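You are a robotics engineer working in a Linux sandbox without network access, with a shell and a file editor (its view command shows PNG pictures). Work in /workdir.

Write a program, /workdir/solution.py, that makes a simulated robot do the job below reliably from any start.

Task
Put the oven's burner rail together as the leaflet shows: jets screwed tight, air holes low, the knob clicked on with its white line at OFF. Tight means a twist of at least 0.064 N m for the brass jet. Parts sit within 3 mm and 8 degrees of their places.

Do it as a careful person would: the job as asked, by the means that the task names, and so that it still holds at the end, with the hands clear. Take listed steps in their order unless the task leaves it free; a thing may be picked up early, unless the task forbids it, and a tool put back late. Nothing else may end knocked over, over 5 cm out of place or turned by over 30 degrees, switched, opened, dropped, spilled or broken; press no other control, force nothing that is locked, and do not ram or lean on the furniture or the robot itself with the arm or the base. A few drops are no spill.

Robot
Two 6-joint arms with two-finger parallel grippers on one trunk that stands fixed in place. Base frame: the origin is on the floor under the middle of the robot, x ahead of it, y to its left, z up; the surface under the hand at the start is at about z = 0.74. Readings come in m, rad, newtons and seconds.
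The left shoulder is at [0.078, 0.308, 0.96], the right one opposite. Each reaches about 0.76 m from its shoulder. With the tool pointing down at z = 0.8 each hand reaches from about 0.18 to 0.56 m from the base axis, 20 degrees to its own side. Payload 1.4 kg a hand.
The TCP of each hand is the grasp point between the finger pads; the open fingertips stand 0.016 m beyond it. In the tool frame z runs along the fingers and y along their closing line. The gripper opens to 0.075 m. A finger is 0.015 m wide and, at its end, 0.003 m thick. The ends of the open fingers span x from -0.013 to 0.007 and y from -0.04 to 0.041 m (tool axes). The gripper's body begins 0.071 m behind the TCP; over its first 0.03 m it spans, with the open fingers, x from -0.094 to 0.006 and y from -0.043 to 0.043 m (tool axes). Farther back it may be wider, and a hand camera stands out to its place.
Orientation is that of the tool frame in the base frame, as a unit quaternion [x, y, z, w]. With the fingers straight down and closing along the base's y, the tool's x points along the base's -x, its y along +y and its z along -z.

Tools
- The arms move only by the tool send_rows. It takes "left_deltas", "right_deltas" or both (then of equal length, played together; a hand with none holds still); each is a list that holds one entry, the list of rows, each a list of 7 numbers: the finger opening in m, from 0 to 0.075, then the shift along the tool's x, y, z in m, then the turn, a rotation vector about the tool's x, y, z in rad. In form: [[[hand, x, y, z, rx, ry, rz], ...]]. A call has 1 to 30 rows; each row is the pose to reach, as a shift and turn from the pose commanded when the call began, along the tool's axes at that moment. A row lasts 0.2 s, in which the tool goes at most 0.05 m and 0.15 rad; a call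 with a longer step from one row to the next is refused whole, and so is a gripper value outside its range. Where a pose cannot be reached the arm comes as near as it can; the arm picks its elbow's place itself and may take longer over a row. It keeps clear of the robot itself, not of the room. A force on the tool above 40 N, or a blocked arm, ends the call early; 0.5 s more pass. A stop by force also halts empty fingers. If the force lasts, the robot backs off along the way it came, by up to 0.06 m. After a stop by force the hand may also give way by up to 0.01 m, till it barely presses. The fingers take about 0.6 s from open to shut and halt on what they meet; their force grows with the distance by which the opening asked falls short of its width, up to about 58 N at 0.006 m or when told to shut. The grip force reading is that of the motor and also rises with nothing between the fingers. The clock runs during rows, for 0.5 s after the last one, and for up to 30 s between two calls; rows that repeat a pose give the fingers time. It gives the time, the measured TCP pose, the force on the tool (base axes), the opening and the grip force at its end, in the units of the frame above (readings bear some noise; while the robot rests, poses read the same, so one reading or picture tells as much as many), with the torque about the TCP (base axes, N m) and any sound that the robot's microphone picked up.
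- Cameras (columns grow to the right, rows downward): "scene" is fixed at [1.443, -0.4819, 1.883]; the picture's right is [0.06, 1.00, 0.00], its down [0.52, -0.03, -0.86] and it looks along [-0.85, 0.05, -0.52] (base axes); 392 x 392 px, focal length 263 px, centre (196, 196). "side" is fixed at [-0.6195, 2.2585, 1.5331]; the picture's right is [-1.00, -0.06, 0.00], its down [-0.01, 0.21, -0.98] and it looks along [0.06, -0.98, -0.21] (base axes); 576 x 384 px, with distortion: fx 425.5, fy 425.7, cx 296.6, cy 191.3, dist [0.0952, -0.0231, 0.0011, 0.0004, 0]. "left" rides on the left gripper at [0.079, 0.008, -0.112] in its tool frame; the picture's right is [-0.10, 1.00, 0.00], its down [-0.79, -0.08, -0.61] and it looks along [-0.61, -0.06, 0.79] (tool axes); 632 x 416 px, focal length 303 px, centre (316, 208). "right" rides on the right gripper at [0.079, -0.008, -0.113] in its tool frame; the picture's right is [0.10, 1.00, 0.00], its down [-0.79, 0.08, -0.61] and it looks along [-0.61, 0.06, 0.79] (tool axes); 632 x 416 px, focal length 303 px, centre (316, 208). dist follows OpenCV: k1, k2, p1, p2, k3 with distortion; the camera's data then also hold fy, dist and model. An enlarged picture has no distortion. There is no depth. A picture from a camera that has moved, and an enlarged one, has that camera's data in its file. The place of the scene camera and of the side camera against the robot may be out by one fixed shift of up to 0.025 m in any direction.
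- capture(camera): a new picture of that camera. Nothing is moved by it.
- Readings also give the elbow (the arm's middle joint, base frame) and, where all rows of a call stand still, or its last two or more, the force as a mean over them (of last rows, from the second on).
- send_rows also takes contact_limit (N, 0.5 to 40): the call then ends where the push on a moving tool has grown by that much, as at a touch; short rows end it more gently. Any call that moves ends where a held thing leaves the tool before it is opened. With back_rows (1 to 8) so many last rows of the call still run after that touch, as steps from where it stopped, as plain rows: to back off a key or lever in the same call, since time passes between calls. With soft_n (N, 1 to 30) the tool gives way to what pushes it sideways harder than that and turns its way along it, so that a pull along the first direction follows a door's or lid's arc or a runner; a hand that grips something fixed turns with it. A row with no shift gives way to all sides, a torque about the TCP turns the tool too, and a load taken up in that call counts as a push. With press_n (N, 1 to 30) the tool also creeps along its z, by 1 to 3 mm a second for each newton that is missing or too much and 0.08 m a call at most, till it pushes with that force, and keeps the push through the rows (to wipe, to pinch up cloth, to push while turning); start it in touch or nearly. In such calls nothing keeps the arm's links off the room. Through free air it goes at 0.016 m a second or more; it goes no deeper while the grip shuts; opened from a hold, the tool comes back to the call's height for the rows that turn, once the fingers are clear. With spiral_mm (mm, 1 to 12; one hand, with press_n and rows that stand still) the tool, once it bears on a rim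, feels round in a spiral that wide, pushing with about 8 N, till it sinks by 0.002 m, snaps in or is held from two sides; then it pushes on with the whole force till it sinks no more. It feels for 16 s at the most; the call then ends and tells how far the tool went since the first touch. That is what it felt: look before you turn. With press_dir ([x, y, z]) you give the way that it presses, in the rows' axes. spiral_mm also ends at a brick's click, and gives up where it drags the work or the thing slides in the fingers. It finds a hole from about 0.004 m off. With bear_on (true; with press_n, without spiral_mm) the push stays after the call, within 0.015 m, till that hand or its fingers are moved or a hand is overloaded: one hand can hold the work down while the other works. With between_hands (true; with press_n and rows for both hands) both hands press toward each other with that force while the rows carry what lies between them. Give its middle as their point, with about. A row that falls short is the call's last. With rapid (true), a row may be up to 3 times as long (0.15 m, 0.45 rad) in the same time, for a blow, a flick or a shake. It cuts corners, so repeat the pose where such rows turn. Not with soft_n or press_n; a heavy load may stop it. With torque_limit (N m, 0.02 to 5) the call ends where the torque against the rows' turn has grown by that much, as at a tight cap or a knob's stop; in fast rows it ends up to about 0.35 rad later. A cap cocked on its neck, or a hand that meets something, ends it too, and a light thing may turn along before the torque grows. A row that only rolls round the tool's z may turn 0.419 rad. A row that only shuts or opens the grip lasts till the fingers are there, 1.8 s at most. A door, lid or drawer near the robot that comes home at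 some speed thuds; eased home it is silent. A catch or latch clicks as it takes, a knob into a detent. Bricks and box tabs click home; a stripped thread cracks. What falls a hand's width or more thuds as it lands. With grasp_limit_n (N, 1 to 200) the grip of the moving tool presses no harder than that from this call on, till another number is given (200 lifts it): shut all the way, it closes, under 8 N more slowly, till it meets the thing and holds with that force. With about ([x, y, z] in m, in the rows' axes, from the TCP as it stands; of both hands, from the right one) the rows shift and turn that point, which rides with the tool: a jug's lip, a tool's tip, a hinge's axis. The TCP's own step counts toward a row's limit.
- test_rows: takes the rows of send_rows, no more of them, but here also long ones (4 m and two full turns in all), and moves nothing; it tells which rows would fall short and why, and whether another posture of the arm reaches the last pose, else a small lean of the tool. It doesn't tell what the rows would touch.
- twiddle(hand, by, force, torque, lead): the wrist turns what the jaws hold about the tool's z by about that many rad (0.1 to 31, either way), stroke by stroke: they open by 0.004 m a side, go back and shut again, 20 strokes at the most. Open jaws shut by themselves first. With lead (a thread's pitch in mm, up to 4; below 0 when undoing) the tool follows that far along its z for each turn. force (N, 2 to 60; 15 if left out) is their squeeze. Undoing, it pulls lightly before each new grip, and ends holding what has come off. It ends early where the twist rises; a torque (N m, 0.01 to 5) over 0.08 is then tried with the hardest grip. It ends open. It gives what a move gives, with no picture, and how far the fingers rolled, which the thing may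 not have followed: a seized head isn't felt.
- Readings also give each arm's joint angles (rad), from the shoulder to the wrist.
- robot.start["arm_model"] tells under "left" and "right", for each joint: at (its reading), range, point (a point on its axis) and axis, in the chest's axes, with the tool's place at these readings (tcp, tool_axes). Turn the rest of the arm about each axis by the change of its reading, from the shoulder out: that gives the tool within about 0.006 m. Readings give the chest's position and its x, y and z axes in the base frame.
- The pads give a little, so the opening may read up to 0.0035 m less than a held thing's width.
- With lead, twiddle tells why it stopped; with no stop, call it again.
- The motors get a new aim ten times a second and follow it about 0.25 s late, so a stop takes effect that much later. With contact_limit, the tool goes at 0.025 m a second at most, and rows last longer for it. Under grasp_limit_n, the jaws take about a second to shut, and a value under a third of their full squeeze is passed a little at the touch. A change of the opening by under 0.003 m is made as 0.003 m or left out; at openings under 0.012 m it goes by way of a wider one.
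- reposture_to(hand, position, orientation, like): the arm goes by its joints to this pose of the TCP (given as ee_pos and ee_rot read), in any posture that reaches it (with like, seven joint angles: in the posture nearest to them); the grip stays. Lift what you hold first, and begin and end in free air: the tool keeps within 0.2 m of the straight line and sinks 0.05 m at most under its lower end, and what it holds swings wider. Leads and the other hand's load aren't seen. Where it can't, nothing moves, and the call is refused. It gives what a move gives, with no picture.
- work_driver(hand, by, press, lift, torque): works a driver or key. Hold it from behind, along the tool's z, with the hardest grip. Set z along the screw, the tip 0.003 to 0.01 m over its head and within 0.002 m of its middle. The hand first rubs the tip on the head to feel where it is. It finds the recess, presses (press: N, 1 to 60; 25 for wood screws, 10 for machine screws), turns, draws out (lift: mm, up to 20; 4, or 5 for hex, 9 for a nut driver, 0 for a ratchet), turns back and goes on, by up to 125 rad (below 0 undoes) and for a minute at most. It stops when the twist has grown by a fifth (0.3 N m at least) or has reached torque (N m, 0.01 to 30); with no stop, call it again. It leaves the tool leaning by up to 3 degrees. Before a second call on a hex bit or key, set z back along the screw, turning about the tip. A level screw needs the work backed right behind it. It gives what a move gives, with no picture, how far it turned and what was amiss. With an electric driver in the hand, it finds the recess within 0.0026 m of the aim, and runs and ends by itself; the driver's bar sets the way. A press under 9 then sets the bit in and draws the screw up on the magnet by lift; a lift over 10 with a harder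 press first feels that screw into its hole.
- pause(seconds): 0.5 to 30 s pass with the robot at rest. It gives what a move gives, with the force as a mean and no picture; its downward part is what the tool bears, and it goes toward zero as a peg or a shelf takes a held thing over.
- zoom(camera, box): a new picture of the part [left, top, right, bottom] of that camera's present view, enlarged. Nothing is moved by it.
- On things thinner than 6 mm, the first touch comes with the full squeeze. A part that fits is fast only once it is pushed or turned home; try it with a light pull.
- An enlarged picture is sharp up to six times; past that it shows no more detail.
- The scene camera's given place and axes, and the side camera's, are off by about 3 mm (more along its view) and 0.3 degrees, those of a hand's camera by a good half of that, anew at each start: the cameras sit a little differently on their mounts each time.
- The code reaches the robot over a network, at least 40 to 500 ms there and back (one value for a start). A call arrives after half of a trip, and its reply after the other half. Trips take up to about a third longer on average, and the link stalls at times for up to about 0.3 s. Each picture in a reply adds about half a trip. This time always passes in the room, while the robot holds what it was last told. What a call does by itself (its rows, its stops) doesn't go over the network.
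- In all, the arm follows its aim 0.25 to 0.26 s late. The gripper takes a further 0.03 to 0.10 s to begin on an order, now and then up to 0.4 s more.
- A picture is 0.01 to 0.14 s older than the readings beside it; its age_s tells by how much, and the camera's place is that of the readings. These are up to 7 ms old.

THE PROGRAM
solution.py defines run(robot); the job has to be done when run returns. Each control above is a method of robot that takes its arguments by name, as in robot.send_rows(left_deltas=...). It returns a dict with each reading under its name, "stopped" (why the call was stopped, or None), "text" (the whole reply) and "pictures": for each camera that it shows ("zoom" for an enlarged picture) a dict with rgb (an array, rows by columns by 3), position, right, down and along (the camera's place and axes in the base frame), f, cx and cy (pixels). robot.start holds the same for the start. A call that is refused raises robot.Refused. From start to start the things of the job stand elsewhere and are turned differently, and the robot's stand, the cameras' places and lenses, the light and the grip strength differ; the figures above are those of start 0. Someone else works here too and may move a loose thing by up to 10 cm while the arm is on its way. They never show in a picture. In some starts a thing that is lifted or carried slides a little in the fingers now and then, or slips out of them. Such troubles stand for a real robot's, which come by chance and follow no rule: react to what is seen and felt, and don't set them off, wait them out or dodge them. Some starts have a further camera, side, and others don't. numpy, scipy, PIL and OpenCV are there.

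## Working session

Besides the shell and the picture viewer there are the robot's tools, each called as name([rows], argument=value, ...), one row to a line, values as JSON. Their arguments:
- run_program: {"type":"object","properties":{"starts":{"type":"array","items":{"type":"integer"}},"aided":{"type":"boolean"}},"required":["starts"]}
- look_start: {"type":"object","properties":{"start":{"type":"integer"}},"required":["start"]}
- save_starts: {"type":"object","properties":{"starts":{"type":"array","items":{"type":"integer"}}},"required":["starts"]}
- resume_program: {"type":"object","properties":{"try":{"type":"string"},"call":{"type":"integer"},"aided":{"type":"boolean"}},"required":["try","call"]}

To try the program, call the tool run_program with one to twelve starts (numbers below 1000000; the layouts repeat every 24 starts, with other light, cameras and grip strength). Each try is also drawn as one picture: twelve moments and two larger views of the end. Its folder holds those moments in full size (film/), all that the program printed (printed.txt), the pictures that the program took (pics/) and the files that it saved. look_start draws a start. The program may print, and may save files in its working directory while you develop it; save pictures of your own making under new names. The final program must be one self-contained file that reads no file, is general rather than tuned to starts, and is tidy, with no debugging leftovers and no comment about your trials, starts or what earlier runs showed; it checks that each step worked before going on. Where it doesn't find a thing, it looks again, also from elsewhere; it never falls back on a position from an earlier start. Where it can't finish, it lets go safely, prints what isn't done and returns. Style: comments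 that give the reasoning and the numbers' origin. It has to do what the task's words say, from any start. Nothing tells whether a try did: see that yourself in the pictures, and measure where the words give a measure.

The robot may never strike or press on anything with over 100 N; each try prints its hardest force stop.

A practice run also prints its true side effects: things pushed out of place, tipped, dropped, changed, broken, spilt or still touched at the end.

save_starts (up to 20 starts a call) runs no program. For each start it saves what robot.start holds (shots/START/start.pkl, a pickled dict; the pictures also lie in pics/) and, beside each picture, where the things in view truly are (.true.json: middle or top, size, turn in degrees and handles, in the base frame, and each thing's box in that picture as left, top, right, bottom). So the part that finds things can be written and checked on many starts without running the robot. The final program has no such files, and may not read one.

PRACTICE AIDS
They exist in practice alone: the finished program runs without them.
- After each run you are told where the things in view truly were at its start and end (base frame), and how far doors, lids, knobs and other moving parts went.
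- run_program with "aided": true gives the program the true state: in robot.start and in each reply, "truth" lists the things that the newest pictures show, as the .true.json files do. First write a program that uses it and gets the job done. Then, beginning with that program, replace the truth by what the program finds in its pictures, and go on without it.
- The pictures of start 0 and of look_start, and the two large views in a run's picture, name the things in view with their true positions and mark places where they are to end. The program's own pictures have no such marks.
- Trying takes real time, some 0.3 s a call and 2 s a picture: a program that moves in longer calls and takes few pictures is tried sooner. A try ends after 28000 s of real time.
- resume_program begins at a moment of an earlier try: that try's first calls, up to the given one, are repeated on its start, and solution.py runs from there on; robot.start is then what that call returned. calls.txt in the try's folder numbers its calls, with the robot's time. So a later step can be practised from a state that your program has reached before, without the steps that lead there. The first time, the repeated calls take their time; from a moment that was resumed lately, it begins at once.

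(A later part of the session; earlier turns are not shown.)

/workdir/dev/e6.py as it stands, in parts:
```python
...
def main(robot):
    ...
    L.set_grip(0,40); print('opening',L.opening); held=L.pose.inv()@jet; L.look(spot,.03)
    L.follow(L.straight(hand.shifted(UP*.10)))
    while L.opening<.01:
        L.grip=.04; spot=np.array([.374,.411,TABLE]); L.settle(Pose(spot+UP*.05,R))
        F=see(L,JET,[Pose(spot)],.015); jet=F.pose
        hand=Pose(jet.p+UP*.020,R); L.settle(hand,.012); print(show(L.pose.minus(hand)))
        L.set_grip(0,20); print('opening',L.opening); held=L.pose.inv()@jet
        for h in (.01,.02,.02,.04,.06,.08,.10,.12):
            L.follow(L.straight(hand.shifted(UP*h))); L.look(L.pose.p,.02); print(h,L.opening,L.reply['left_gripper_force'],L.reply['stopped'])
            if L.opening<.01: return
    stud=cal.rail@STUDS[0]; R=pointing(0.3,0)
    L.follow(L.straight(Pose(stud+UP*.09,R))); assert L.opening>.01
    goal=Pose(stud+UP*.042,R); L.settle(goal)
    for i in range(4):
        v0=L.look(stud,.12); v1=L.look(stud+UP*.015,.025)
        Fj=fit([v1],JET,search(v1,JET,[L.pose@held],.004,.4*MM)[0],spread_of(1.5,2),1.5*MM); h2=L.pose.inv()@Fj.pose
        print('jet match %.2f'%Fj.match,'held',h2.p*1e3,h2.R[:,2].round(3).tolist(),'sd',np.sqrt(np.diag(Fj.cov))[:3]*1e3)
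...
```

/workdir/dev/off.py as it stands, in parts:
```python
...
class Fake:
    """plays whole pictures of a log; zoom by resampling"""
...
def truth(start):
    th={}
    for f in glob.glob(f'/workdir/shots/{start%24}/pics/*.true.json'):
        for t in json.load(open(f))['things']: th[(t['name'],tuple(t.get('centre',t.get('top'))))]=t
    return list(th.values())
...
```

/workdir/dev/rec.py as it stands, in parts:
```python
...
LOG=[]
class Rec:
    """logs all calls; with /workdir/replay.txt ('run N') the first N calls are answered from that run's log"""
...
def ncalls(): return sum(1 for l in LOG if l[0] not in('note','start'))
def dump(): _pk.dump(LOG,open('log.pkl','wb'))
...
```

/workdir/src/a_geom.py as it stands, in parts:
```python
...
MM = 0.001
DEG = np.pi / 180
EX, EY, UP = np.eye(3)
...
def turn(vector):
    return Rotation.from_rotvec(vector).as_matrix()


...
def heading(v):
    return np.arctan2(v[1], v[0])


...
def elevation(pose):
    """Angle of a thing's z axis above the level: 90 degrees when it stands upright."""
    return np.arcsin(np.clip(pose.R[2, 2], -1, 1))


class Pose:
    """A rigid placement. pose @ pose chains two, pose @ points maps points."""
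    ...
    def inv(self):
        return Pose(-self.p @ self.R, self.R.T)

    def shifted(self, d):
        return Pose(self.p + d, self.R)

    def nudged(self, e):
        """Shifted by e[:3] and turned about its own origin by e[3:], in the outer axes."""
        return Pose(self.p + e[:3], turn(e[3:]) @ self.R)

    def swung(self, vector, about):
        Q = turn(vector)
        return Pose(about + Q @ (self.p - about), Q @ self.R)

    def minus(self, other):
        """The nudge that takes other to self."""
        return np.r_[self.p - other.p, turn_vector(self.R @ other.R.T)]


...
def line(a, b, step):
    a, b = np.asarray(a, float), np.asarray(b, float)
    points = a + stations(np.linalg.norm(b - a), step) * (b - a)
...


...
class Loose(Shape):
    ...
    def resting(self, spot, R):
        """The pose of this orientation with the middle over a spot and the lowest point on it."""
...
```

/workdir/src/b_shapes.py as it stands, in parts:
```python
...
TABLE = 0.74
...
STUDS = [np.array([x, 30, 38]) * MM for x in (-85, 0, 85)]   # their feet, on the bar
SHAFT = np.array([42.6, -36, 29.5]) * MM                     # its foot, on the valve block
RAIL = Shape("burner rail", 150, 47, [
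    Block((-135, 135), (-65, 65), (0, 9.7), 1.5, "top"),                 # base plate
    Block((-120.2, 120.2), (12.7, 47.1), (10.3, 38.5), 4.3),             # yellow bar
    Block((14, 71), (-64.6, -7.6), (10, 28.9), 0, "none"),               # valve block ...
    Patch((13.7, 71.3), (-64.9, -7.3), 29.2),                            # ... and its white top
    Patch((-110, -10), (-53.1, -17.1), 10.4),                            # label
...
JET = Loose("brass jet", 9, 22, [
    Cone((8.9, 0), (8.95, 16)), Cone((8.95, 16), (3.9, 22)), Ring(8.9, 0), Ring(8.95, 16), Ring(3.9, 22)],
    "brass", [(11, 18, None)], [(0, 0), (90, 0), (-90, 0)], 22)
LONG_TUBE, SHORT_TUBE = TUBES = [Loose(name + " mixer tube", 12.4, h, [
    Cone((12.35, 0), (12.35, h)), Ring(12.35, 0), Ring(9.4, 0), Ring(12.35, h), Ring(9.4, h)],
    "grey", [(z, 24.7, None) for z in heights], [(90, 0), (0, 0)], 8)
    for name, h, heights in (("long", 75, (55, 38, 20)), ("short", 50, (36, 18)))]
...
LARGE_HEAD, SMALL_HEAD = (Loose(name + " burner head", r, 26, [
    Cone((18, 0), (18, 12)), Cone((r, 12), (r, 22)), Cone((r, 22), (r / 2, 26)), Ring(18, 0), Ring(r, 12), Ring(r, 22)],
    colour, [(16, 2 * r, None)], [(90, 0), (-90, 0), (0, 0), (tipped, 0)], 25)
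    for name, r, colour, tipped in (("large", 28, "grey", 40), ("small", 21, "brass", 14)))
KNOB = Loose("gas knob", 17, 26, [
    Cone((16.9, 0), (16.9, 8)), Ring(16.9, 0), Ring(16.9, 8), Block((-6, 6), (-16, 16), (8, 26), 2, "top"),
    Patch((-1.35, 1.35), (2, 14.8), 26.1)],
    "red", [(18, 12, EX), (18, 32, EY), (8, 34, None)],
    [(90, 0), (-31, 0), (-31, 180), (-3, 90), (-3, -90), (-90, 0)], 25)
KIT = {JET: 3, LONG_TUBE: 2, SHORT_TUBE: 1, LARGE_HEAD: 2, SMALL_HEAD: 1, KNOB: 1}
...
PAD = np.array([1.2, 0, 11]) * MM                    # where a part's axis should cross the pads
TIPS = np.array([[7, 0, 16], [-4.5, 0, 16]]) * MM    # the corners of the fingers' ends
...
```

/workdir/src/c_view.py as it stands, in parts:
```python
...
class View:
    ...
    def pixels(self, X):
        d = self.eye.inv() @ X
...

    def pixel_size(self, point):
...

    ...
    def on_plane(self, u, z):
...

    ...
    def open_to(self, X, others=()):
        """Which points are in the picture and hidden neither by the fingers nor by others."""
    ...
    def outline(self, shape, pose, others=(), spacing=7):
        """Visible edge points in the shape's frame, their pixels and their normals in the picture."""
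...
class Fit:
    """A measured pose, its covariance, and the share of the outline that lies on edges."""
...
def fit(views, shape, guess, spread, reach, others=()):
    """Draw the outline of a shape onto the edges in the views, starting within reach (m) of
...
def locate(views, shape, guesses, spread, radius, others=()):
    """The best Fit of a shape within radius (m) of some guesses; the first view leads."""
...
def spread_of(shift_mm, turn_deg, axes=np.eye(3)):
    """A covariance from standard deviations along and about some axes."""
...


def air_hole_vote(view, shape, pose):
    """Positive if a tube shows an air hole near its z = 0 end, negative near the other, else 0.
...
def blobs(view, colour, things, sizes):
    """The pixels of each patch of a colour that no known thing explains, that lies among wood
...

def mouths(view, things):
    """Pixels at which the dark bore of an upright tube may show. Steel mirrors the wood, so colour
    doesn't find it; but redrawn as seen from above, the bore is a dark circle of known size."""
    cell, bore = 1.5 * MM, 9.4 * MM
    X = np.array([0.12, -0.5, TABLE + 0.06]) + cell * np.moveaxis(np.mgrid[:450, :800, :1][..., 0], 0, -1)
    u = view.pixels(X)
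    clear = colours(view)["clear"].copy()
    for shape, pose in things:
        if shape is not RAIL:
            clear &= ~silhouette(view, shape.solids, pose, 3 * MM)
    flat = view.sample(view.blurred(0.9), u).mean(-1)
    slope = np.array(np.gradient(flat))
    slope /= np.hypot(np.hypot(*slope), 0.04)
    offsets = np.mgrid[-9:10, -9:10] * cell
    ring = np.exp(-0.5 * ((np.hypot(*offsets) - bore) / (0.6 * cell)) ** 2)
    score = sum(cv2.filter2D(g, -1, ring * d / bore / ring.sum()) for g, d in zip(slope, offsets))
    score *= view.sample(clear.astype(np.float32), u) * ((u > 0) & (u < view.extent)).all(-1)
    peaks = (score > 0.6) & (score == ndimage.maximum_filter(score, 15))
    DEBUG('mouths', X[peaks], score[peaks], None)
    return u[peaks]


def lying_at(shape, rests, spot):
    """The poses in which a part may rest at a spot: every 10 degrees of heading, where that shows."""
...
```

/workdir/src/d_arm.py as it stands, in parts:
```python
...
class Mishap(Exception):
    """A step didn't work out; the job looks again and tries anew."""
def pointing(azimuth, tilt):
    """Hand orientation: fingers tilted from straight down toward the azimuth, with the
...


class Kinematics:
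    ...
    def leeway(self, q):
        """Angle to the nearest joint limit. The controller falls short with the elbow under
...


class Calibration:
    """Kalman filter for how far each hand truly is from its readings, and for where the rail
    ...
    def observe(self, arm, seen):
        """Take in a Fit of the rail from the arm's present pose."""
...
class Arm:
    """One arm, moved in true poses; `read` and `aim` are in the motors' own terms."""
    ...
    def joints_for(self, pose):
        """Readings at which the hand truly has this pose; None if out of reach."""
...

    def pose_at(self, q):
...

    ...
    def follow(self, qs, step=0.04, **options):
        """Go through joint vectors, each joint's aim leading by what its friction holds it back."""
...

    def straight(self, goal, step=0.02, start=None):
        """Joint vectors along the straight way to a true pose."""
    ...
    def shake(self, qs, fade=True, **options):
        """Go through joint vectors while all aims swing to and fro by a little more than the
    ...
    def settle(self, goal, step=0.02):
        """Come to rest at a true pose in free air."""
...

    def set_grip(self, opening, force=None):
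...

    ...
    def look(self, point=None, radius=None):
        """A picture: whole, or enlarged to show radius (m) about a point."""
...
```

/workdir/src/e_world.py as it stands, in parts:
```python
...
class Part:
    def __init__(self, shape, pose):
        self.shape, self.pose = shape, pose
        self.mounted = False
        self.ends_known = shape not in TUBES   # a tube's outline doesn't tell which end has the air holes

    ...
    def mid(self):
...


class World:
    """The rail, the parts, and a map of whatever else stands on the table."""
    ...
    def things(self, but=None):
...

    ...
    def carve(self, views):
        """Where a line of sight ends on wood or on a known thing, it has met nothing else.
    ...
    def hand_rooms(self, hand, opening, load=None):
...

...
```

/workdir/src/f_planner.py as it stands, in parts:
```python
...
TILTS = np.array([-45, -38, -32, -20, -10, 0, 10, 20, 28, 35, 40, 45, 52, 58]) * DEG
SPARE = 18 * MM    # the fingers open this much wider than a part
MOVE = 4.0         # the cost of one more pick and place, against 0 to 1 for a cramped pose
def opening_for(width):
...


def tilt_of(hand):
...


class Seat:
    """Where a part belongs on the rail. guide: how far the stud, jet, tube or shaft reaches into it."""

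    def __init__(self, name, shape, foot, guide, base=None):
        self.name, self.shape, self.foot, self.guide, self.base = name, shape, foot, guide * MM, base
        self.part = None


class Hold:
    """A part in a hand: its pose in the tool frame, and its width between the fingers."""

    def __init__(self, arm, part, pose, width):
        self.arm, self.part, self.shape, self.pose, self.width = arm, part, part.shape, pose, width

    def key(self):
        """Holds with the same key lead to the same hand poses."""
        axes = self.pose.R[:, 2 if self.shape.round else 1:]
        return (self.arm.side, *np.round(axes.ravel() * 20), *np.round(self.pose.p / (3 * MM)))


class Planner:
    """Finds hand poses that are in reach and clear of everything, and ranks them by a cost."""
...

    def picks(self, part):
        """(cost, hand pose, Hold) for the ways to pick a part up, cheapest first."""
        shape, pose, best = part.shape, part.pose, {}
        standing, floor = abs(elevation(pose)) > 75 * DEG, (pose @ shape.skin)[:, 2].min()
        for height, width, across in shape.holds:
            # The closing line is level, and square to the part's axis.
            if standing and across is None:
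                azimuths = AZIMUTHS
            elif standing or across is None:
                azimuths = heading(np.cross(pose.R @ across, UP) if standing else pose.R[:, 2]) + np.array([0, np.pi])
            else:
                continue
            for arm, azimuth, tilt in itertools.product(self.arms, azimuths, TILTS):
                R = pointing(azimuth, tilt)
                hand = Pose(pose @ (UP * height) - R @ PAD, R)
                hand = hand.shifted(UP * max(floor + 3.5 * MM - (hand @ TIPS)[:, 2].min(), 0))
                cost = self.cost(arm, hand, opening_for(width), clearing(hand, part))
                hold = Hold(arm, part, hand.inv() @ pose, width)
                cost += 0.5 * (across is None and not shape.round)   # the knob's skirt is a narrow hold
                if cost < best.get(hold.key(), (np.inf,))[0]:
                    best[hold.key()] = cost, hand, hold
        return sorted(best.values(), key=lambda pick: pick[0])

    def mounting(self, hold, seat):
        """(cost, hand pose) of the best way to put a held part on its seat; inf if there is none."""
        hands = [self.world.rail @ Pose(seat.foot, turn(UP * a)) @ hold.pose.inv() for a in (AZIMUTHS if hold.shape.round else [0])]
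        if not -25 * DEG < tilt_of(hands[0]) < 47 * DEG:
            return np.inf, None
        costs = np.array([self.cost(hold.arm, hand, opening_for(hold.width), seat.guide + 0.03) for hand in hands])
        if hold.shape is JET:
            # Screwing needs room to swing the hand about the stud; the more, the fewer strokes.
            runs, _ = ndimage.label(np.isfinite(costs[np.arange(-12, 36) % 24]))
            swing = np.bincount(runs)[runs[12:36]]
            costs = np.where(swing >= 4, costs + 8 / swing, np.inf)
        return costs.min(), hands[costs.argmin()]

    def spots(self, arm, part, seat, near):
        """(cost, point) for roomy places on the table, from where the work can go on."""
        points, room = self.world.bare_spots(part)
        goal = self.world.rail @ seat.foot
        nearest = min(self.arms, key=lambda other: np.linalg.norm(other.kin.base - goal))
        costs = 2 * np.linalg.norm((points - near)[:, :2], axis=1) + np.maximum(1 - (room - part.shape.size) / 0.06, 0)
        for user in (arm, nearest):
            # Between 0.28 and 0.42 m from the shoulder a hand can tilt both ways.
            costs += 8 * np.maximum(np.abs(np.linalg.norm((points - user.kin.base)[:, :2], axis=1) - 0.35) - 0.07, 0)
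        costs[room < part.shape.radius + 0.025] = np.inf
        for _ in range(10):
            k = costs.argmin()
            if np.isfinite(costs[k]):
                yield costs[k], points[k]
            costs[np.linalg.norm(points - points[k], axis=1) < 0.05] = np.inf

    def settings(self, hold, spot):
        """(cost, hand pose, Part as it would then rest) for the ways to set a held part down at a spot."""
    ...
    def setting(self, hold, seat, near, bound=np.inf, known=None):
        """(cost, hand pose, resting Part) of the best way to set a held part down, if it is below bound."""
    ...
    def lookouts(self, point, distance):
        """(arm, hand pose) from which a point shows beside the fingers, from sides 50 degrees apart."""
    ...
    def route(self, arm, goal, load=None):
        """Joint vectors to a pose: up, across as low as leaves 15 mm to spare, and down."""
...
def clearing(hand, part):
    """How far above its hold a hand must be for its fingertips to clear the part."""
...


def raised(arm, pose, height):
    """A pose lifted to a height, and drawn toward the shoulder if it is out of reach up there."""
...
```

```bash
cd /workdir; python3 - <<'E'
s=open('src/c_view.py').read()
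s=s.replace('def mouths(view, things):','def mouths(view, things, least):')
s=s.replace('''is a dark circle of known size."""''','''is a dark circle of known size. least: the
    share of that circle that must be an edge from dark to light."""''')
s=s.replace("(score > 0.6)","(score > least)").replace("    DEBUG('mouths', X[peaks], score[peaks], None)\n","")
open('src/c_view.py','w').write(s)
s=open('src/e_world.py').read()
s=s.replace("        self.mounted = False\n","        self.seat = None\n")
open('src/e_world.py','w').write(s)
s=open('src/f_planner.py').read()
a=s.index('class Seat:'); b=s.index('class Hold:')
s=s[:a]+'''class Seat:
    """Where a part belongs on the rail. foot: where it rests when put on. guide: how far the stud,
    jet, tube or shaft then reaches into it. home: where it ends, if it is driven on from there."""

    def __init__(self, name, shape, foot, guide, home=None, base=None):
        self.name, self.shape, self.foot, self.guide, self.base = name, shape, foot, guide, base
        self.home = foot if home is None else home
        self.part, self.done, self.misses = None, False, 0

    def pose(self, rail):
        return rail @ Pose(self.home if self.done else self.foot)


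'''+s[b:]
a=s.index('        if hold.shape is JET:'); b=s.index('    def spots(')
s=s[:a]+'''        return costs.min(), hands[costs.argmin()]

    def strokes(self, seat):
        """(arm, hand poses of one clockwise stroke about a jet). An upright hand only rolls; where
        the jet is too far for that, a tilted one swings about it. The longer the stroke the better."""
        best, point = (0, None, None), self.world.rail @ seat.home + UP * 14 * MM
        for arm, tilt in itertools.product(self.arms, np.array([0, 10, 20, 28, 35, 40, 45]) * DEG):
            axes = [pointing(heading(point - arm.kin.base) + a, tilt) for a in np.arange(90, -91, -7.5) * DEG]
            hands = [Pose(point - R @ PAD, R) for R in axes]
            runs, count = ndimage.label([self.cost(arm, hand, opening_for(2 * JET.radius), 0.03) < 3.5 for hand in hands])
            for run in range(1, count + 1):
                merit = (np.sum(runs == run) - 1) / (1 + tilt)
                if merit > best[0]:
                    best = merit, arm, [hand for hand, k in zip(hands, runs) if k == run]
        if best[0] < 2:
            raise Mishap("no room to turn the " + seat.name)
        return best[1:]

'''+s[b:]
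open('src/f_planner.py','w').write(s)
E
cat > src/g_scout.py <<'E'


# ---------------------------------------------------------------------------- finding things

GOOD = 0.5   # a thing that is there matches by 0.6 to 0.9, a wrong one by 0.4 at the most
RESTING = spread_of(np.array([12, 12, 4]), np.array([1.5, 1.5, 5]))


class Scout:
    """Keeps the world up to date from the pictures of a hand that stands still."""

    def __init__(self, world):
        self.world, self.calibration = world, world.calibration
        self.trail = {}   # where a part of each shape was last seen before it went missing

    def missing(self):
        return [shape for shape, count in KIT.items() if sum(part.shape is shape for part in self.world.parts) < count]

    def forget(self, part):
        self.trail[part.shape] = part.mid
        if part in self.world.parts:
            self.world.parts.remove(part)

    def find_rail(self, view):
        """The rail from scratch: the long yellow patch gives its line, the outline tells which way round."""
        best = Fit(None)
        for u in blobs(view, "brass", [], (0.1, 0.3)):
            X = view.on_plane(u, TABLE + 0.03)
            along = heading(np.linalg.eigh(np.cov(X.T))[1][:, -1])
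            for flip in (0, np.pi):
                axes = [turn(UP * (along + flip + a)) for a in np.arange(-12, 13, 3) * DEG]
                guesses = [Pose(X.mean(0) - R @ (0, 0.03, 0.03), R) for R in axes]
                found = locate([view], RAIL, guesses, spread_of(np.array([40, 40, 12]), 3.5), 0.08)
                best = max(best, found, key=lambda f: f.match)
        return best

    def sight_rail(self, arm, views, held=()):
        """The rail's pose as these views show it, or None. The calibration learns from it, which
        moves the hand's true pose; the views and the result are moved along."""
        rail, seen, others = self.world.rail, Fit(None), [*self.world.things(RAIL), *held]
        if rail is not None:
            if len(views[0].outline(RAIL, rail, others)[0]) * 7 * views[0].pixel_size(rail.p) < 0.4:
                return None   # too little of its edges is in view
            rough = arm.side not in self.calibration.sighted
            guesses = [rail.nudged(np.r_[0, 0, 0, 0, 0, a * DEG]) for a in ((0, -3, 3, -6, 6, -9, 9) if rough else (0, -2, 2))]
            seen = locate(views, RAIL, guesses, spread_of(30 if rough else 10, 3), 0.06 if rough else 0.025, others)
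        if seen.match < GOOD:
            seen = self.find_rail(views[0])
        DEBUG('rail', seen)
        if seen.match < GOOD:
            return None
        before = arm.pose
        self.calibration.observe(arm, seen)
        change = arm.pose @ before.inv()
        for view in views:
            view.eye, view.hand = change @ view.eye, change @ view.hand
        for part in self.world.parts:
            if part.seat:
                part.pose = part.seat.pose(self.world.rail)
        return change @ seen.pose

    def read_ends(self, view, part):
        """Turn a tube's pose so that its air holes are near z = 0, if this view shows one."""
        if not part.ends_known:
            vote = air_hole_vote(view, part.shape, part.pose)
            DEBUG('vote', part, vote)
            part.ends_known = vote != 0
            if vote < 0:
                part.pose = part.pose @ Pose(UP * part.shape.height, turn(EX * np.pi))

    def check(self, arm, part, view=None):
        """Whether a resting part is still about where it was; its pose is measured anew. Without
        a view, or if that leaves a doubt, an enlarged picture decides."""
        close = view is None
        view = view or arm.look(part.mid, part.shape.size + 0.02)
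        turns = [0] if part.shape.round and abs(elevation(part.pose)) > 75 * DEG else [0, -8, 8, -16, 16]
        guesses = [part.pose.swung(UP * a * DEG, part.mid) for a in turns]
        found = locate([view], part.shape, guesses, RESTING, 0.02, self.world.things(part))
        DEBUG('check', part, found, close)
        if found.match < GOOD:
            return not close and self.check(arm, part)
        part.pose = found.pose
        if close:
            self.read_ends(view, part)
        return True

    def identify(self, view, guesses):
        """Add the part that matches best, given lists of guesses by shape, if it is a missing one."""
        fits = [(locate([view], shape, poses, RESTING, 0.02, self.world.things()), shape) for shape, poses in guesses]
        found, shape = max(fits, key=lambda entry: entry[0].match * (entry[0].count > 25))
        part = Part(shape, found.pose)
        DEBUG('identify', part, found)
        # The same thing is seen up to 25 mm apart from two sides.
        twin = any(other.shape is shape and np.linalg.norm(other.mid - part.mid) < 0.025 for other in self.world.parts)
        if found.match > GOOD and shape in self.missing() and not twin:
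            self.world.parts.append(part)
            self.read_ends(view, part)

    def discover(self, arm, view, thorough):
        """Take a close look at whatever may be a missing part. If thorough, it may have fallen over."""
        def examine(u, shapes, height=None):
            if set(shapes) & set(self.missing()):
                guesses = []
                for shape in shapes:
                    spot = view.on_plane(u, TABLE + (height or shape.height))
                    floor = self.world.floor(spot)
                    spot = np.r_[view.on_plane(u, floor + (height or shape.height))[:2], floor]
                    rests = shape.rests if (thorough or shape is JET) and height else shape.rests[:1]
                    guesses += [(shape, lying_at(shape, [rest], spot)) for rest in rests]
                self.identify(arm.look(guesses[0][1][0] @ shapes[0].mid, shapes[0].size + 0.025), guesses)

        for u in mouths(view, self.world.things(), 0.8 if thorough else 0.9):
            examine(u, TUBES)
        for colour, shapes, least in (("red", [KNOB], 18), ("brass", [SMALL_HEAD, JET], 10), ("grey", [LARGE_HEAD], 40)):
            for u in blobs(view, colour, self.world.things(), (least * MM, 85 * MM)):
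                examine(u.mean(0), shapes, 0.015)
        # What colour doesn't show, such as a tube on its side, is sought by its outline alone.
        for shape in self.missing() if thorough else []:
            if shape in self.trail:
                spot = np.r_[self.trail[shape][:2], TABLE]
                for offset in ((0, 0), (0.07, 0.07), (0.07, -0.07), (-0.07, 0.07), (-0.07, -0.07)):
                    poses = lying_at(shape, shape.rests[:2], spot + np.r_[offset, 0])
                    if shape in self.missing() and view.open_to(poses[0].p[None]).all():
                        found = locate([view], shape, poses, spread_of(np.array([50, 50, 8]), 4), 0.05, self.world.things())
                        if found.match > 0.7 * GOOD:
                            examine(view.pixels(found.pose @ shape.mid), [shape], 0.012)

    def scan(self, arm, thorough=False):
        """Bring all that a whole picture shows up to date; gives that picture."""
        view = arm.look()
        self.sight_rail(arm, [view])
        if arm.side in self.calibration.sighted:
            for part in [part for part in self.world.parts if not part.seat]:
                skin = part.pose @ part.shape.skin
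                if np.linalg.norm(part.mid - view.eye.p) < 0.36 and view.open_to(skin, self.world.things(part)).mean() > 0.85:
                    if not self.check(arm, part, view):
                        self.forget(part)
            self.discover(arm, view, thorough)
        return view

    def measure_hold(self, view, hold):
        """Measure how a part lies in the fingers. It can shift along them and pivot about their closing line."""
        guesses = [view.hand @ hold.pose.swung(EY * a * DEG, PAD) for a in (0, -7, 7, -15, 15, -25, 25)]
        spread = spread_of(np.array([4, 2, 4]), np.array([1.5, 4, 1.5]), view.hand.R)
        found = locate([view], hold.shape, guesses, spread, 0.013)
        DEBUG('hold', hold, view.hand.inv() @ found.pose, found)
        if found.match < 0.8 * GOOD:
            raise Mishap(f"the {hold.shape.name} doesn't show in the fingers")
        hold.pose = view.hand.inv() @ found.pose

    def measure_seat(self, arm, seat, hold=None):
        """The pose that a part has when put on its seat, as seen from here; gives the close view too."""
        top = self.world.rail @ seat.foot + UP * seat.guide
        far = np.linalg.norm(arm.pose @ hold.pose @ hold.shape.mid - top) if hold else 0
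        focus = (top + arm.pose @ hold.pose @ hold.shape.mid) / 2 if hold else self.world.rail @ (seat.foot + seat.shape.mid)
        views, held = [arm.look(), arm.look(focus, seat.shape.size + far / 2 + 0.008)], []
        if hold:
            self.measure_hold(views[1], hold)
            held = [(hold.shape, arm.pose @ hold.pose)]
        rail = self.sight_rail(arm, views, held)
        if rail is None:
            raise Mishap("the rail doesn't show")
        target = rail @ Pose(seat.foot)
        if seat.base:
            # A tube has play on its jet, and its mouth is far above the rail.
            base = seat.base.pose(rail)
            held = [(hold.shape, arm.pose @ hold.pose)] if hold else []
            found = fit(views[::-1], seat.base.shape, base, spread_of(0.7, 0.7), 2 * MM, [*held, *self.world.things(seat.base.part)[1:]])
            DEBUG('base', found, base)
            if found.match > 0.7 * GOOD:
                target = Pose(found.pose @ (base.inv() @ target.p), target.R)
        return target, views[1]
E
cat > src/h_job.py <<'E'


# ---------------------------------------------------------------------------- the job

# Hand poses as (x, y, z, azimuth, tilt). From the surveys the two cameras cover all the table in reach.
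PARK = {"left": (0.23, 0.50, 0.97, 0, 0), "right": (0.27, -0.42, 0.97, 0, 0)}
SURVEY = {"left": [(0.41, 0.26, 0.96, 0, 0.22), (0.47, 0.36, 0.96, 0, 0.35), (0.34, 0.33, 0.96, 0, 0.1), (0.26, 0.33, 0.96, 0, 0)],
          "right": [(0.41, -0.05, 0.96, 0.15, 0.22), (0.45, -0.14, 0.96, 0.15, 0.35), (0.34, -0.08, 0.96, 0.15, 0.1), (0.26, -0.08, 0.96, 0.15, 0)]}
CARRY_GRIP = 40   # N
SCREW_GRIP = 16   # N
THREAD = 3.5 * MM
SOCKET = 10 * MM


class Job:
    def __init__(self, robot):
        self.robot, self.world = robot, World(Calibration())
        self.arms = [Arm(robot, side, self.world.calibration) for side in ("left", "right")]
        self.planner, self.scout = Planner(self.world, self.arms), Scout(self.world)
        self.hold, self.parked, self.views = None, set(), []
        places = zip(("first", "middle", "last"), STUDS, (LONG_TUBE, SHORT_TUBE, LONG_TUBE), (LARGE_HEAD, SMALL_HEAD, LARGE_HEAD))
        jets, tubes, heads = [], [], []
        for place, stud, tube, head in places:
            jets.append(Seat(place + " jet", JET, stud + UP * THREAD, 9 * MM - THREAD, home=stud))
            tubes.append(Seat(place + " mixer tube", tube, stud, JET.height))
            heads.append(Seat(place + " burner head", head, stud + UP * (tube.height - SOCKET), SOCKET, base=tubes[-1]))
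        self.seats = [*jets, *tubes, *heads, Seat("knob", KNOB, SHAFT + UP * 7 * MM, 5.3 * MM, home=SHAFT + UP * 2 * MM)]

    # ------------------------------------------------------------------------ getting about

    def travel(self, arm, goal):
        """Take a hand to a pose, once the other one is out of the way."""
        for other in self.arms:
            if other is not arm:
                self.park(other)
        self.parked.discard(arm)
        load = self.hold.pose @ self.hold.shape.skin if self.hold else None
        arm.follow(self.planner.route(arm, goal, load))

    def park(self, arm):
        if arm not in self.parked:
            *place, azimuth, tilt = PARK[arm.side]
            arm.follow(self.planner.route(arm, Pose(place, pointing(azimuth, tilt))))
            self.parked.add(arm)

    def rise(self, arm, height):
        arm.follow(arm.straight(raised(arm, arm.pose, arm.pose.p[2] + height), 0.015))

    def survey(self, thorough=False):
        for arm in self.arms:
            for *place, azimuth, tilt in SURVEY[arm.side]:
                arm.grip = 0.075
                self.travel(arm, Pose(place, pointing(azimuth, tilt)))
                view = self.scout.scan(arm, thorough)
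                if arm.side in self.world.calibration.sighted:
                    self.views.append(view)
                if thorough and not self.scout.missing():
                    return

    def look_around(self, point, distance):
        """Take a hand to one place after another from which a point shows."""
        for arm, hand in self.planner.lookouts(point, distance):
            arm.grip = 0.075
            self.travel(arm, hand)
            yield arm

    def find_all(self):
        """Look for what is missing: round where it was last seen, then over the whole table."""
        for shape in self.scout.missing():
            if shape in self.scout.trail and shape in self.scout.missing():
                for arm in self.look_around(np.r_[self.scout.trail[shape][:2], TABLE], 0.17):
                    self.scout.scan(arm, True)
                    if shape not in self.scout.missing():
                        break
        if self.scout.missing():
            self.survey(True)
        if self.scout.missing():
            raise Mishap("not found: " + ", ".join(shape.name for shape in self.scout.missing()))

    # ------------------------------------------------------------------------ handling a part

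    def fetch(self, seat):
        """Pick up a part for a seat. If the look from above it changes the plan, return without one."""
        self.find_all()
        plan = self.planner.plan([part for part in self.world.parts if part.shape is seat.shape and not part.seat], seat)
        if plan is None:
            raise Mishap(f"no hand can get at the {seat.shape.name}")
        hand, hold = plan
        arm, part, planned = hold.arm, hold.part, hold.part.pose
        DEBUG('plan', hold, hand)
        if not part.ends_known:
            for looker in self.look_around(part.mid, 0.1):
                if not self.scout.check(looker, part):
                    return self.scout.forget(part)
                if part.ends_known:
                    return
            raise Mishap("the tube's air holes don't show")
        arm.grip = opening_for(hold.width)
        above = clearing(hand, part)
        self.travel(arm, raised(arm, hand, hand.p[2] + above + 0.035))
        self.scout.scan(arm)
        for close in (False, True):
            if close:
                arm.settle(hand.shifted(UP * above))
                if not self.scout.check(arm, part):
                    self.scout.forget(part)
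            # The hand follows the part's shift and its turn about the upright.
            hand = hand.swung(UP * part.pose.minus(planned)[5], planned @ part.shape.mid).shifted(part.mid - planned @ part.shape.mid)
            moved, planned = np.linalg.norm(part.mid - planned @ part.shape.mid), part.pose
            if part not in self.world.parts or moved > 0.02 or not self.planner.allows(arm, hand, arm.grip):
                return DEBUG('replan', moved)
        arm.settle(hand, 0.012)
        DEBUG('at', arm, hand)
        hold.pose = arm.pose.inv() @ part.pose
        self.world.parts.remove(part)
        self.hold = hold
        arm.set_grip(0, CARRY_GRIP)
        DEBUG('grip', arm)
        if abs(arm.opening - hold.width) > 5 * MM:
            self.let_go(part.pose)
            raise Mishap(f"the fingers didn't close on the {part.shape.name} as planned")
        self.rise(arm, 0.025)

    def let_go(self, pose):
        """Open the fingers on a part that will rest at this pose, and lift them clear."""
        arm, part = self.hold.arm, self.hold.part
        part.pose, width, self.hold = pose, self.hold.width, None
        self.world.parts.append(part)
        arm.set_grip(opening_for(width))
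        self.rise(arm, clearing(arm.pose, part) + 0.01)
        return part

    def set_down(self, seat):
        """Put the held part on the table so that it can be taken up in a better way."""
        hold, arm = self.hold, self.hold.arm
        _, hand, then = self.planner.setting(hold, seat, arm.pose.p)
        if hand is None:
            raise Mishap(f"no place to set the {hold.shape.name} down")
        DEBUG('set', hand, then)
        self.travel(arm, hand.shifted(UP * 0.03))
        arm.settle(hand.shifted(UP * 0.02))
        planned = hand @ hold.pose
        self.scout.measure_hold(arm.look(arm.pose @ hold.pose @ hold.shape.mid, hold.shape.size + 0.012), hold)
        # If it has pivoted in the fingers, the hand makes up for that as far as it can.
        better = planned @ hold.pose.inv()
        hand = better if self.planner.allows(arm, better, opening_for(hold.width)) else hand
        lowest = min((hand @ hold.pose @ hold.shape.skin)[:, 2].min(), (hand @ TIPS)[:, 2].min())
        arm.shake(arm.straight(hand.shifted(UP * (TABLE - 3 * MM - lowest)), 0.008))
        DEBUG('at', arm, hand)
        part = self.let_go(then.pose)
        seat.misses = 0
        if not self.scout.check(arm, part):
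            self.scout.forget(part)

    def mount(self, seat, hand):
        """Lower the held part onto its seat by sight, and let go once it is seen to be on."""
        hold, arm = self.hold, self.hold.arm
        spin = Pose(R=self.world.rail.R.T @ hand.R @ hold.pose.R)
        self.travel(arm, hand.shifted(UP * (seat.guide + 0.025)))
        for gap in (0.022, 0.007):
            arm.settle(hand.shifted(UP * (seat.guide + gap)))
            target, _ = self.scout.measure_seat(arm, seat, hold)
            hand = target @ spin @ hold.pose.inv()
            DEBUG('at', arm, hand)
            if np.linalg.norm((hand.p - arm.pose.p)[:2]) > 0.025 or not self.planner.allows(arm, hand, opening_for(hold.width)):
                raise Mishap(f"the way to the {seat.name}'s seat has changed")
        for _ in range(3):
            arm.settle(hand.shifted(UP * (seat.guide + 0.004)))
            DEBUG('at', arm, hand)
            if np.linalg.norm((hand.p - arm.pose.p)[:2]) < 0.8 * MM:
                break
        seat.misses += 1
        arm.shake(arm.straight(hand.shifted(-UP * 3 * MM), 0.004))
        DEBUG('at', arm, hand)
        target, _ = self.scout.measure_seat(arm, seat, hold)
        off = (arm.pose @ hold.pose).p - target.p
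        DEBUG('seated', seat, off)
        if off[2] > min(0.55 * seat.guide, 6 * MM) or np.hypot(*off[:2]) > 3 * MM:
            raise Mishap(f"the {seat.name} didn't go on")
        if seat.shape is KNOB:
            self.click_on(seat)
        part = self.let_go(seat.pose(self.world.rail))
        seat.part, part.seat = part, seat
        self.confirm(arm, seat)
        seat.done = seat.shape is not JET

    def click_on(self, seat):
        STOP()

    def standing(self, arm, seat):
        """How far a seat's part is from where it is put on (shift and turn); None if it isn't there."""
        target, view = self.scout.measure_seat(arm, seat)
        found = locate([view], seat.shape, [target], spread_of(np.array([2, 2, 4]), np.array([3, 3, 4])), 0.012, self.world.things(seat.part)[1:])
        DEBUG('standing', seat, found, target)
        return found.pose.minus(target) if found.match > 0.8 * GOOD else None

    def confirm(self, arm, seat):
        off = self.standing(arm, seat)
        if off is None or np.hypot(*off[:2]) > 3 * MM or off[2] > 3.5 * MM or np.hypot(*off[3:5]) > 8 * DEG:
            part, seat.part, seat.done = seat.part, None, False
            part.seat = None
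            if not self.scout.check(arm, part):
                self.scout.forget(part)
            raise Mishap(f"the {seat.name} doesn't sit right")

    def screw(self, seat):
        arm, hands = self.planner.strokes(seat)
        DEBUG('strokes', arm, hands)
        arm.grip = opening = opening_for(2 * JET.radius)
        # The arm's error differs along the stroke, so the jet is measured from both ends and the middle.
        marks, errors = [len(hands) - 1, len(hands) // 2, 0], []
        stud = self.world.rail @ seat.foot
        for k in marks:
            self.travel(arm, hands[k].shifted(UP * 0.025))
            target, _ = self.scout.measure_seat(arm, seat)
            errors.append((arm.q, arm.read.inv() @ (arm.pose @ (arm.pose.inv() @ target.p)), arm.pose.inv() @ target.p))
        errors = [arm.pose_at(q) @ seen - stud for q, _, seen in errors]
        DEBUG('errors', errors)
        shifts = np.vander(np.arange(len(hands)), 3) @ np.polyfit(marks, errors, 2)
        hands = [hand.shifted(shift) for hand, shift in zip(hands, shifts)]
        swing = 7.5 * DEG * (len(hands) - 1)
        forth = [arm.joints_for(hand.shifted(-UP * MM * k / len(hands))) for k, hand in enumerate(hands)]
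        back = [arm.joints_for(hand.shifted(UP * 4 * MM)) for hand in hands[::-1]]
        for stroke in range(int(5 * 2 * np.pi / swing)):
            arm.settle(hands[0], 0.012)
            arm.set_grip(0, SCREW_GRIP)
            DEBUG('stroke0', arm, hands[0])
            stop = arm.follow(forth[1:], torque_limit=0.12)
            DEBUG('stroke1', arm, hands[-1], stop)
            arm.set_grip(opening)
            if stop:
                break
            arm.follow(back)
        self.rise(arm, 0.03)
        off = self.standing(arm, seat)
        seat.done = True

    # ------------------------------------------------------------------------ the whole

    def step(self, seat):
        if seat.part:
            return self.screw(seat)
        if not self.hold:
            return self.fetch(seat)
        cost, hand = self.planner.mounting(self.hold, seat)
        if np.isfinite(cost) and seat.misses < 3:
            return self.mount(seat, hand)
        self.set_down(seat)

    def recover(self):
        """After a mishap: note a part that has left the fingers, and get the hands clear."""
        if self.hold and self.hold.arm.opening < self.hold.width - 5 * MM:
            self.hold.part.pose = self.hold.arm.pose @ self.hold.pose
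            self.hold.part.ends_known = self.hold.shape not in TUBES
            self.scout.forget(self.hold.part)
            self.hold = None
        for arm in self.arms:
            if arm not in self.parked:
                if not self.hold and arm.grip == 0:
                    arm.set_grip(min(arm.opening + SPARE, 0.075))
                self.rise(arm, float(np.clip(TABLE + 0.2 - arm.pose.p[2], 0, 0.035)))

    def complete(self, seat):
        for _ in range(20):
            if seat.done:
                return
            try:
                self.step(seat)
            except Mishap as mishap:
                DEBUG('mishap', mishap)
                self.recover()
        raise Mishap("gave up on the " + seat.name)

    def run(self):
        self.survey()
        self.find_all()
        self.world.carve(self.views)
        for seat in self.seats:
            self.complete(seat)
        for arm in self.arms:
            self.park(arm)
E
python3 - <<'E'
s=open('/workdir/src/f_planner.py').read()
s=s.replace('''    def picks(self, part):''','''    def allows(self, arm, hand, opening):
        """A looser test, for a pose that was planned and has since been corrected by sight."""
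        return arm.kin.leeway(arm.joints_for(hand)) > 0.01 and self.world.hand_rooms(hand, opening)[1:].min() > -2 * MM

    def picks(self, part):''')
open('/workdir/src/f_planner.py','w').write(s)
E
cat > dev/dbg.py <<'E'

import time as _time, traceback as _tb
class Halt(Exception): pass
def STOP(): raise Halt()
OUT=[]; _t0=_time.time()
def sn(shape): return ''.join(w[:2] for w in shape.name.split())
def mm(v): return np.round(np.asarray(v)*1e3,1).tolist()
def e6(e): return '%s %s'%(mm(e[:3]),np.round(np.degrees(e[3:]),1).tolist())
def hp(h): return '%s az%.0f t%.0f'%(mm(h.p),np.degrees(heading(-np.cross(h.R[:,1],-UP))),tilt_of(h)/DEG)
def tru(shape,mid):
    T=[t for l in LOG[-3:] if l[2] for t in l[2].get('truth',[]) if t['name']==shape.name]
    if not T: return ''
    t=min(T,key=lambda t:np.linalg.norm(t['centre']-mid)); return 'true%s y%.0f t%.0f'%(mm(t['centre']),t['yaw'],t.get('tilt',-1))
def extra(r): return [l for l in r['text'].split('\n') if l and not l.startswith(('left_','right_','chest','time'))]
def DEBUG(k,*a):
    if k=='rail': s='%.2f n%d'%(a[0].match,a[0].count)
    elif k=='vote': s='%s %d'%(sn(a[0].shape),a[1])
    elif k in('check','identify'):
        m=a[1].pose@a[0].shape.mid; s='%s %.2f n%d %s el%.0f %s %s'%(sn(a[0].shape),a[1].match,a[1].count,mm(m),elevation(a[1].pose)/DEG,a[2:] or '',tru(a[0].shape,m))
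    elif k=='hold': s='%.2f change %s at %s'%(a[2].match,e6(a[1].minus(a[0].pose)),mm(a[1].p))
    elif k=='base': s='%.2f %s'%(a[0].match,e6(a[0].pose.minus(a[1])))
    elif k=='plan': s='%s %s %s w%.0f'%(a[0].arm.side,sn(a[0].shape),hp(a[1]),a[0].width*1e3)
    elif k in('at','stroke0','stroke1'): s='%s F%s T%s op%.1f %s %s'%(e6(a[0].pose.minus(a[1])),a[0].force.tolist(),a[0].reply[a[0].side+'_torque'],a[0].opening*1e3,a[2:] or '',extra(a[0].reply) or '')
    elif k=='grip': s='%.1f %s'%(a[0].opening*1e3,a[0].reply[a[0].side+'_gripper_force'])
    elif k=='set': s='%s el%.0f'%(hp(a[0]),elevation(a[1].pose)/DEG)
    elif k=='seated': s='%s %s'%(a[0].name,mm(a[1]))
    elif k=='standing': s='%s %.2f %s %s'%(a[0].name,a[1].match,e6(a[1].pose.minus(a[2])),tru(a[0].shape,a[1].pose.p))
    elif k=='strokes': s='%s %s .. %s'%(a[0].side,hp(a[1][0]),hp(a[1][-1]))
    elif k=='errors': s=str(mm(a[0]))
    else: s=' '.join(map(str,a))
    t=next((l[2]['time'] for l in LOG[::-1] if l[2] and 'time' in l[2]),0)
    OUT.append('%d %.0fs %s %s'%(ncalls(),t,k,s.replace(', ',',')))
    if k=='mishap':
        DEBUG.n+=1
        if DEBUG.n>MAXMISHAPS: STOP()
DEBUG.n=0; MAXMISHAPS=6
def run(robot):
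    robot=Rec(robot)
    try: main(robot)
    except Halt: print('halt at',ncalls())
    except Exception: OUT.append(_tb.format_exc()); print('CRASH',_tb.format_exc()[-300:])
    finally:
        dump(); open('dbg.txt','w').write('\n'.join(OUT)+'\n'); print('mishaps',DEBUG.n,'wall %.0f'%(_time.time()-_t0))
def main(robot): Job(robot).run()
E
cat > dev/t4.py <<'E'
exec(open('/workdir/dev/off.py').read())
NAMES={s.name:s for s in KIT}
def from_truth(st):
    job=Job(Fake(f'/workdir/runs/020_start50')); W=job.world; T=truth(st)
    import pickle; start=pickle.load(open(f'/workdir/shots/{st%24}/start.pkl','rb'))
    r=[t for t in T if t['name']=='burner rail'][0]; W.calibration.rail=Pose((*r['centre'][:2],TABLE),turn(UP*r['yaw']*DEG))
    solid=np.zeros(W.empty.shape,bool)
    for t in T:
        if t['name'] in NAMES:
            s=NAMES[t['name']]; el=90 if not t.get('tilt') else 0
            W.parts.append(Part(s,s.resting(np.r_[t['centre'][:2],TABLE],turn(UP*t['yaw']*DEG)@turn(EY*(90-el)*DEG))))
        elif t['name']!='burner rail' and 'size' in t:
            X=Pose(t['centre'],turn(UP*t['yaw']*DEG)).inv()@W.GRID
            solid|=(np.abs(X)<np.array(t['size'])/2+.01).all(-1)
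    x0=min(p.mid[0] for p in W.parts)-.05
    solid|=(W.GRID[...,0]>r['centre'][0]+.14)&(abs(W.GRID[...,1]-r['centre'][1])<.2)&(W.GRID[...,2]<1)
    W.empty=~solid&(W.GRID[...,0]>x0)&(W.GRID[...,1]>-.32)&(W.GRID[...,1]<.7)&(W.GRID[...,0]<.75); W.clutter=(ndimage.distance_transform_edt(~solid)-.5)*W.CELL
    return job
def az(h): return '%.0f/%.0f'%(np.degrees(heading(np.cross(h.R[:,1],UP))),tilt_of(h)/DEG)
def play(job):
    W,P=job.world,job.planner; o=''
    for seat in job.seats:
        o+=' |'
        for n in range(6):
            plan=P.plan([p for p in W.parts if p.shape is seat.shape and not p.seat],seat)
            if plan is None: return o+' NOPLAN '+seat.name
            hand,hold=plan; part=hold.part; W.parts.remove(part); o+=' '+hold.arm.side[0].upper()+az(hand)
            c,h=P.mounting(hold,seat)
            if np.isfinite(c):
                o+='>M'+az(h); part.seat=seat; seat.part=part; part.pose=seat.pose(W.rail); W.parts.append(part)
                if seat.shape is JET:
                    try: arm,hs=P.strokes(seat); o+=' S%s%d/%.0f'%(arm.side[0],7.5*(len(hs)-1),tilt_of(hs[0])/DEG)
                    except Mishap: return o+' NOSTROKES'
                seat.done=True; break
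            c,h,then=P.setting(hold,seat,hand.p)
            if h is None: return o+' NOSET'
            o+='>s'+az(h); part.pose=then.pose; W.parts.append(part)
        else: return o+' LOOP'
    return o
if __name__=='__main__':
  for st in map(int,sys.argv[1:]):
    t0=time.time(); job=from_truth(st); o=play(job); print(st,'%.0fs'%(time.time()-t0),o,flush=True)
E
export OMP_NUM_THREADS=1; (timeout 500 python3 dev/t4.py 2 6 > /tmp/o1 2>&1 &  timeout 500 python3 dev/t4.py 7 14 > /tmp/o2 2>&1; wait); cat /tmp/o1 /tmp/o2
```

```text
7 78s  | L61/40>s120/-38 L30/35>M-1/35 Sl75/35 | L58/40>s75/-32 L0/35>M14/35 Sl90/35 | L-59/28>s45/28 L45/-32>s-30/40 L-15/35>M-16/35 Sl105/45 | L0/40>M12/40 | L15/35>M-0/35 | L-60/40>M-12/40 | L-30/40>M11/40 | L-45/40>M30/40 | L-30/40>M-13/40 | L-2/40>M-1/40
14 71s  | L44/35>s90/-38 L45/-0>M104/-0 Sl172/40 | L-2/20>s-60/20 L-60/-32>s-60/40 L-15/-0>M-91/0 Sl172/40 | L-7/-0>s-15/0 L-15/-32>s-60/40 L15/10>M-91/10 Sl165/35 | L15/35>M6/35 | L30/35>M-13/35 | R75/40>M24/40 | L-60/40>M0/40 | L-60/45>M70/45 | L-30/35>M-18/35 | R29/45>M-1/45
```

```bash
cd /workdir; python3 - <<'E'
s=open('src/f_planner.py').read()
a=s.index('        for arm, tilt in itertools.product(self.arms, np.array([0, 10'); b=s.index('        if best[0] < 2:')
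s=s[:a]+'''        for arm, tilt in itertools.product(self.arms, np.array([0, 10, 20, 28, 35, 40, 45]) * DEG):
            axes = [pointing(heading(point - arm.kin.base) - k * STROKE_STEP, tilt) for k in range(-22, 23)]
            hands = [Pose(point - R @ PAD, R) for R in axes]
            costs = np.array([self.cost(arm, hand, opening_for(2 * JET.radius), 0.03) for hand in hands])
            for first, steps in itertools.product(range(len(hands)), range(3, 23)):
                merit = steps / (1 + tilt) / (4 + costs[first:first + steps + 1].max())
                if first + steps < len(hands) and merit > best[0]:
                    best = merit, arm, hands[first:first + steps + 1]
'''+s[b:].replace("best[0] < 2","not best[0]")
s=s.replace("SPARE = 18","STROKE_STEP = 7 * DEG\nSPARE = 18")
open('src/f_planner.py','w').write(s)
s=open('src/h_job.py').read()
s=s.replace("7.5 * DEG * (len","STROKE_STEP * (len")
s=s.replace('''            errors.append((arm.q, arm.read.inv() @ (arm.pose @ (arm.pose.inv() @ target.p)), arm.pose.inv() @ target.p))
        errors = [arm.pose_at(q) @ seen - stud for q, _, seen in errors]''','''            errors.append((arm.q, arm.pose.inv() @ target.p))
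        errors = [arm.pose_at(q) @ seen - stud for q, seen in errors]''')
open('src/h_job.py','w').write(s)
E
cat > dev/mk.sh <<'E'
cd /workdir; cat src/*.py dev/rec.py dev/dbg.py $1 > solution.py; python3 -c "import solution"
E
sh dev/mk.sh
```

```text
(no output)
```

run_program(starts=[62,55], aided=true)

```text
start 62: the program ran to its end; ended at 121 s after 44 calls; force stops 0; side effects: none; picture: runs/021_start62/film.png
truly, at the start (base frame, m): burner rail middle [0.45, 0.215, 0.763], turned -91.0 degrees; long mixer tube middle [0.397, 0.456, 0.777], turned -22.0 degrees; large burner head middle [0.279, -0.063, 0.753], turned -166.0 degrees; short mixer tube middle [0.34, 0.141, 0.765], turned -93.0 degrees; small burner head middle [0.317, -0.156, 0.753], turned 19.0 degrees; long mixer tube middle [0.225, 0.279, 0.777], turned -70.0 degrees; large burner head middle [0.484, -0.061, 0.753], turned 62.0 degrees; brass jet middle [0.347, 0.393, 0.749], turned -2.0 degrees; brass jet middle [0.302, 0.242, 0.749], turned -7.0 degrees; brass jet middle [0.349, 0.226, 0.749], turned -136.0 degrees; gas knob middle [0.247, 0.137, 0.753], turned -61.0 degrees; leaflet middle [0.651, 0.2, 0.873], turned -88.0 degrees; grill bar middle [0.315, 0.605, 0.75], turned -90.0 degrees
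truly, at the end (base frame, m): burner rail middle [0.45, 0.215, 0.763], turned -91.0 degrees; long mixer tube middle [0.397, 0.456, 0.777], turned -22.0 degrees; large burner head middle [0.279, -0.063, 0.753], turned -166.0 degrees; short mixer tube middle [0.34, 0.141, 0.765], turned -93.0 degrees; small burner head middle [0.317, -0.156, 0.753], turned 19.0 degrees; long mixer tube middle [0.225, 0.279, 0.777], turned -70.0 degrees; large burner head middle [0.484, -0.061, 0.753], turned 62.0 degrees; brass jet middle [0.347, 0.393, 0.749], turned -2.0 degrees; brass jet middle [0.302, 0.242, 0.749], turned -7.0 degrees; brass jet middle [0.349, 0.226, 0.749], turned -136.0 degrees; gas knob middle [0.247, 0.137, 0.753], turned -61.0 degrees; grill bar middle [0.315, 0.605, 0.75], turned -90.0 degrees; grill bar middle [0.315, 0.655, 0.75], turned -90.0 degrees; grill bar middle [0.315, 0.705, 0.75], turned -90.0 degrees; grease cup middle [0.3, 0.8, 0.758], turned -90.0 degrees; coal grate middle [0.511, 0.605, 0.751], turned -90.0 degrees
halt at 44
mishaps 7 wall 241

start 55: the program ran to its end; ended at 973 s after 347 calls; force stops 1, the hardest at 40 N; side effects: none; picture: runs/021_start55/film.png
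truly, at the start (base frame, m): burner rail middle [0.625, 0.267, 0.763], turned -91.0 degrees; long mixer tube middle [0.501, 0.278, 0.777], turned 152.0 degrees; large burner head middle [0.594, -0.018, 0.753], turned 87.0 degrees; short mixer tube middle [0.396, 0.47, 0.765], turned -46.0 degrees; small burner head middle [0.407, -0.011, 0.753], turned 119.0 degrees; long mixer tube middle [0.399, 0.24, 0.777], turned 11.0 degrees; large burner head middle [0.474, 0.097, 0.753], turned 18.0 degrees; brass jet middle [0.49, 0.497, 0.749], turned -119.0 degrees; brass jet middle [0.444, 0.401, 0.749], turned -122.0 degrees; brass jet middle [0.503, 0.18, 0.749], turned -59.0 degrees; gas knob middle [0.385, 0.099, 0.753], turned -92.0 degrees
truly, at the end (base frame, m): burner rail middle [0.625, 0.267, 0.763], turned -91.0 degrees; long mixer tube middle [0.501, 0.278, 0.777], turned 152.0 degrees; large burner head middle [0.594, -0.018, 0.753], turned 87.0 degrees; short mixer tube middle [0.396, 0.47, 0.765], turned -46.0 degrees; small burner head middle [0.407, -0.011, 0.753], turned 119.0 degrees; long mixer tube middle [0.399, 0.24, 0.777], turned 11.0 degrees; large burner head middle [0.474, 0.097, 0.753], turned 18.0 degrees; brass jet middle [0.656, 0.351, 0.789], turned 89.0 degrees; brass jet middle [0.655, 0.266, 0.789], turned 13.0 degrees; leaflet middle [0.812, 0.198, 0.873], turned -92.0 degrees; coal grate middle [0.661, 0.655, 0.751], turned -90.0 degrees
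truly, parts that move: mailer tuck flap turns from 90 (shut) to 0 (open) degrees: -0 at the start, -0 to -0 on the way, -0 at the end
halt at 347
mishaps 7 wall 1471
```

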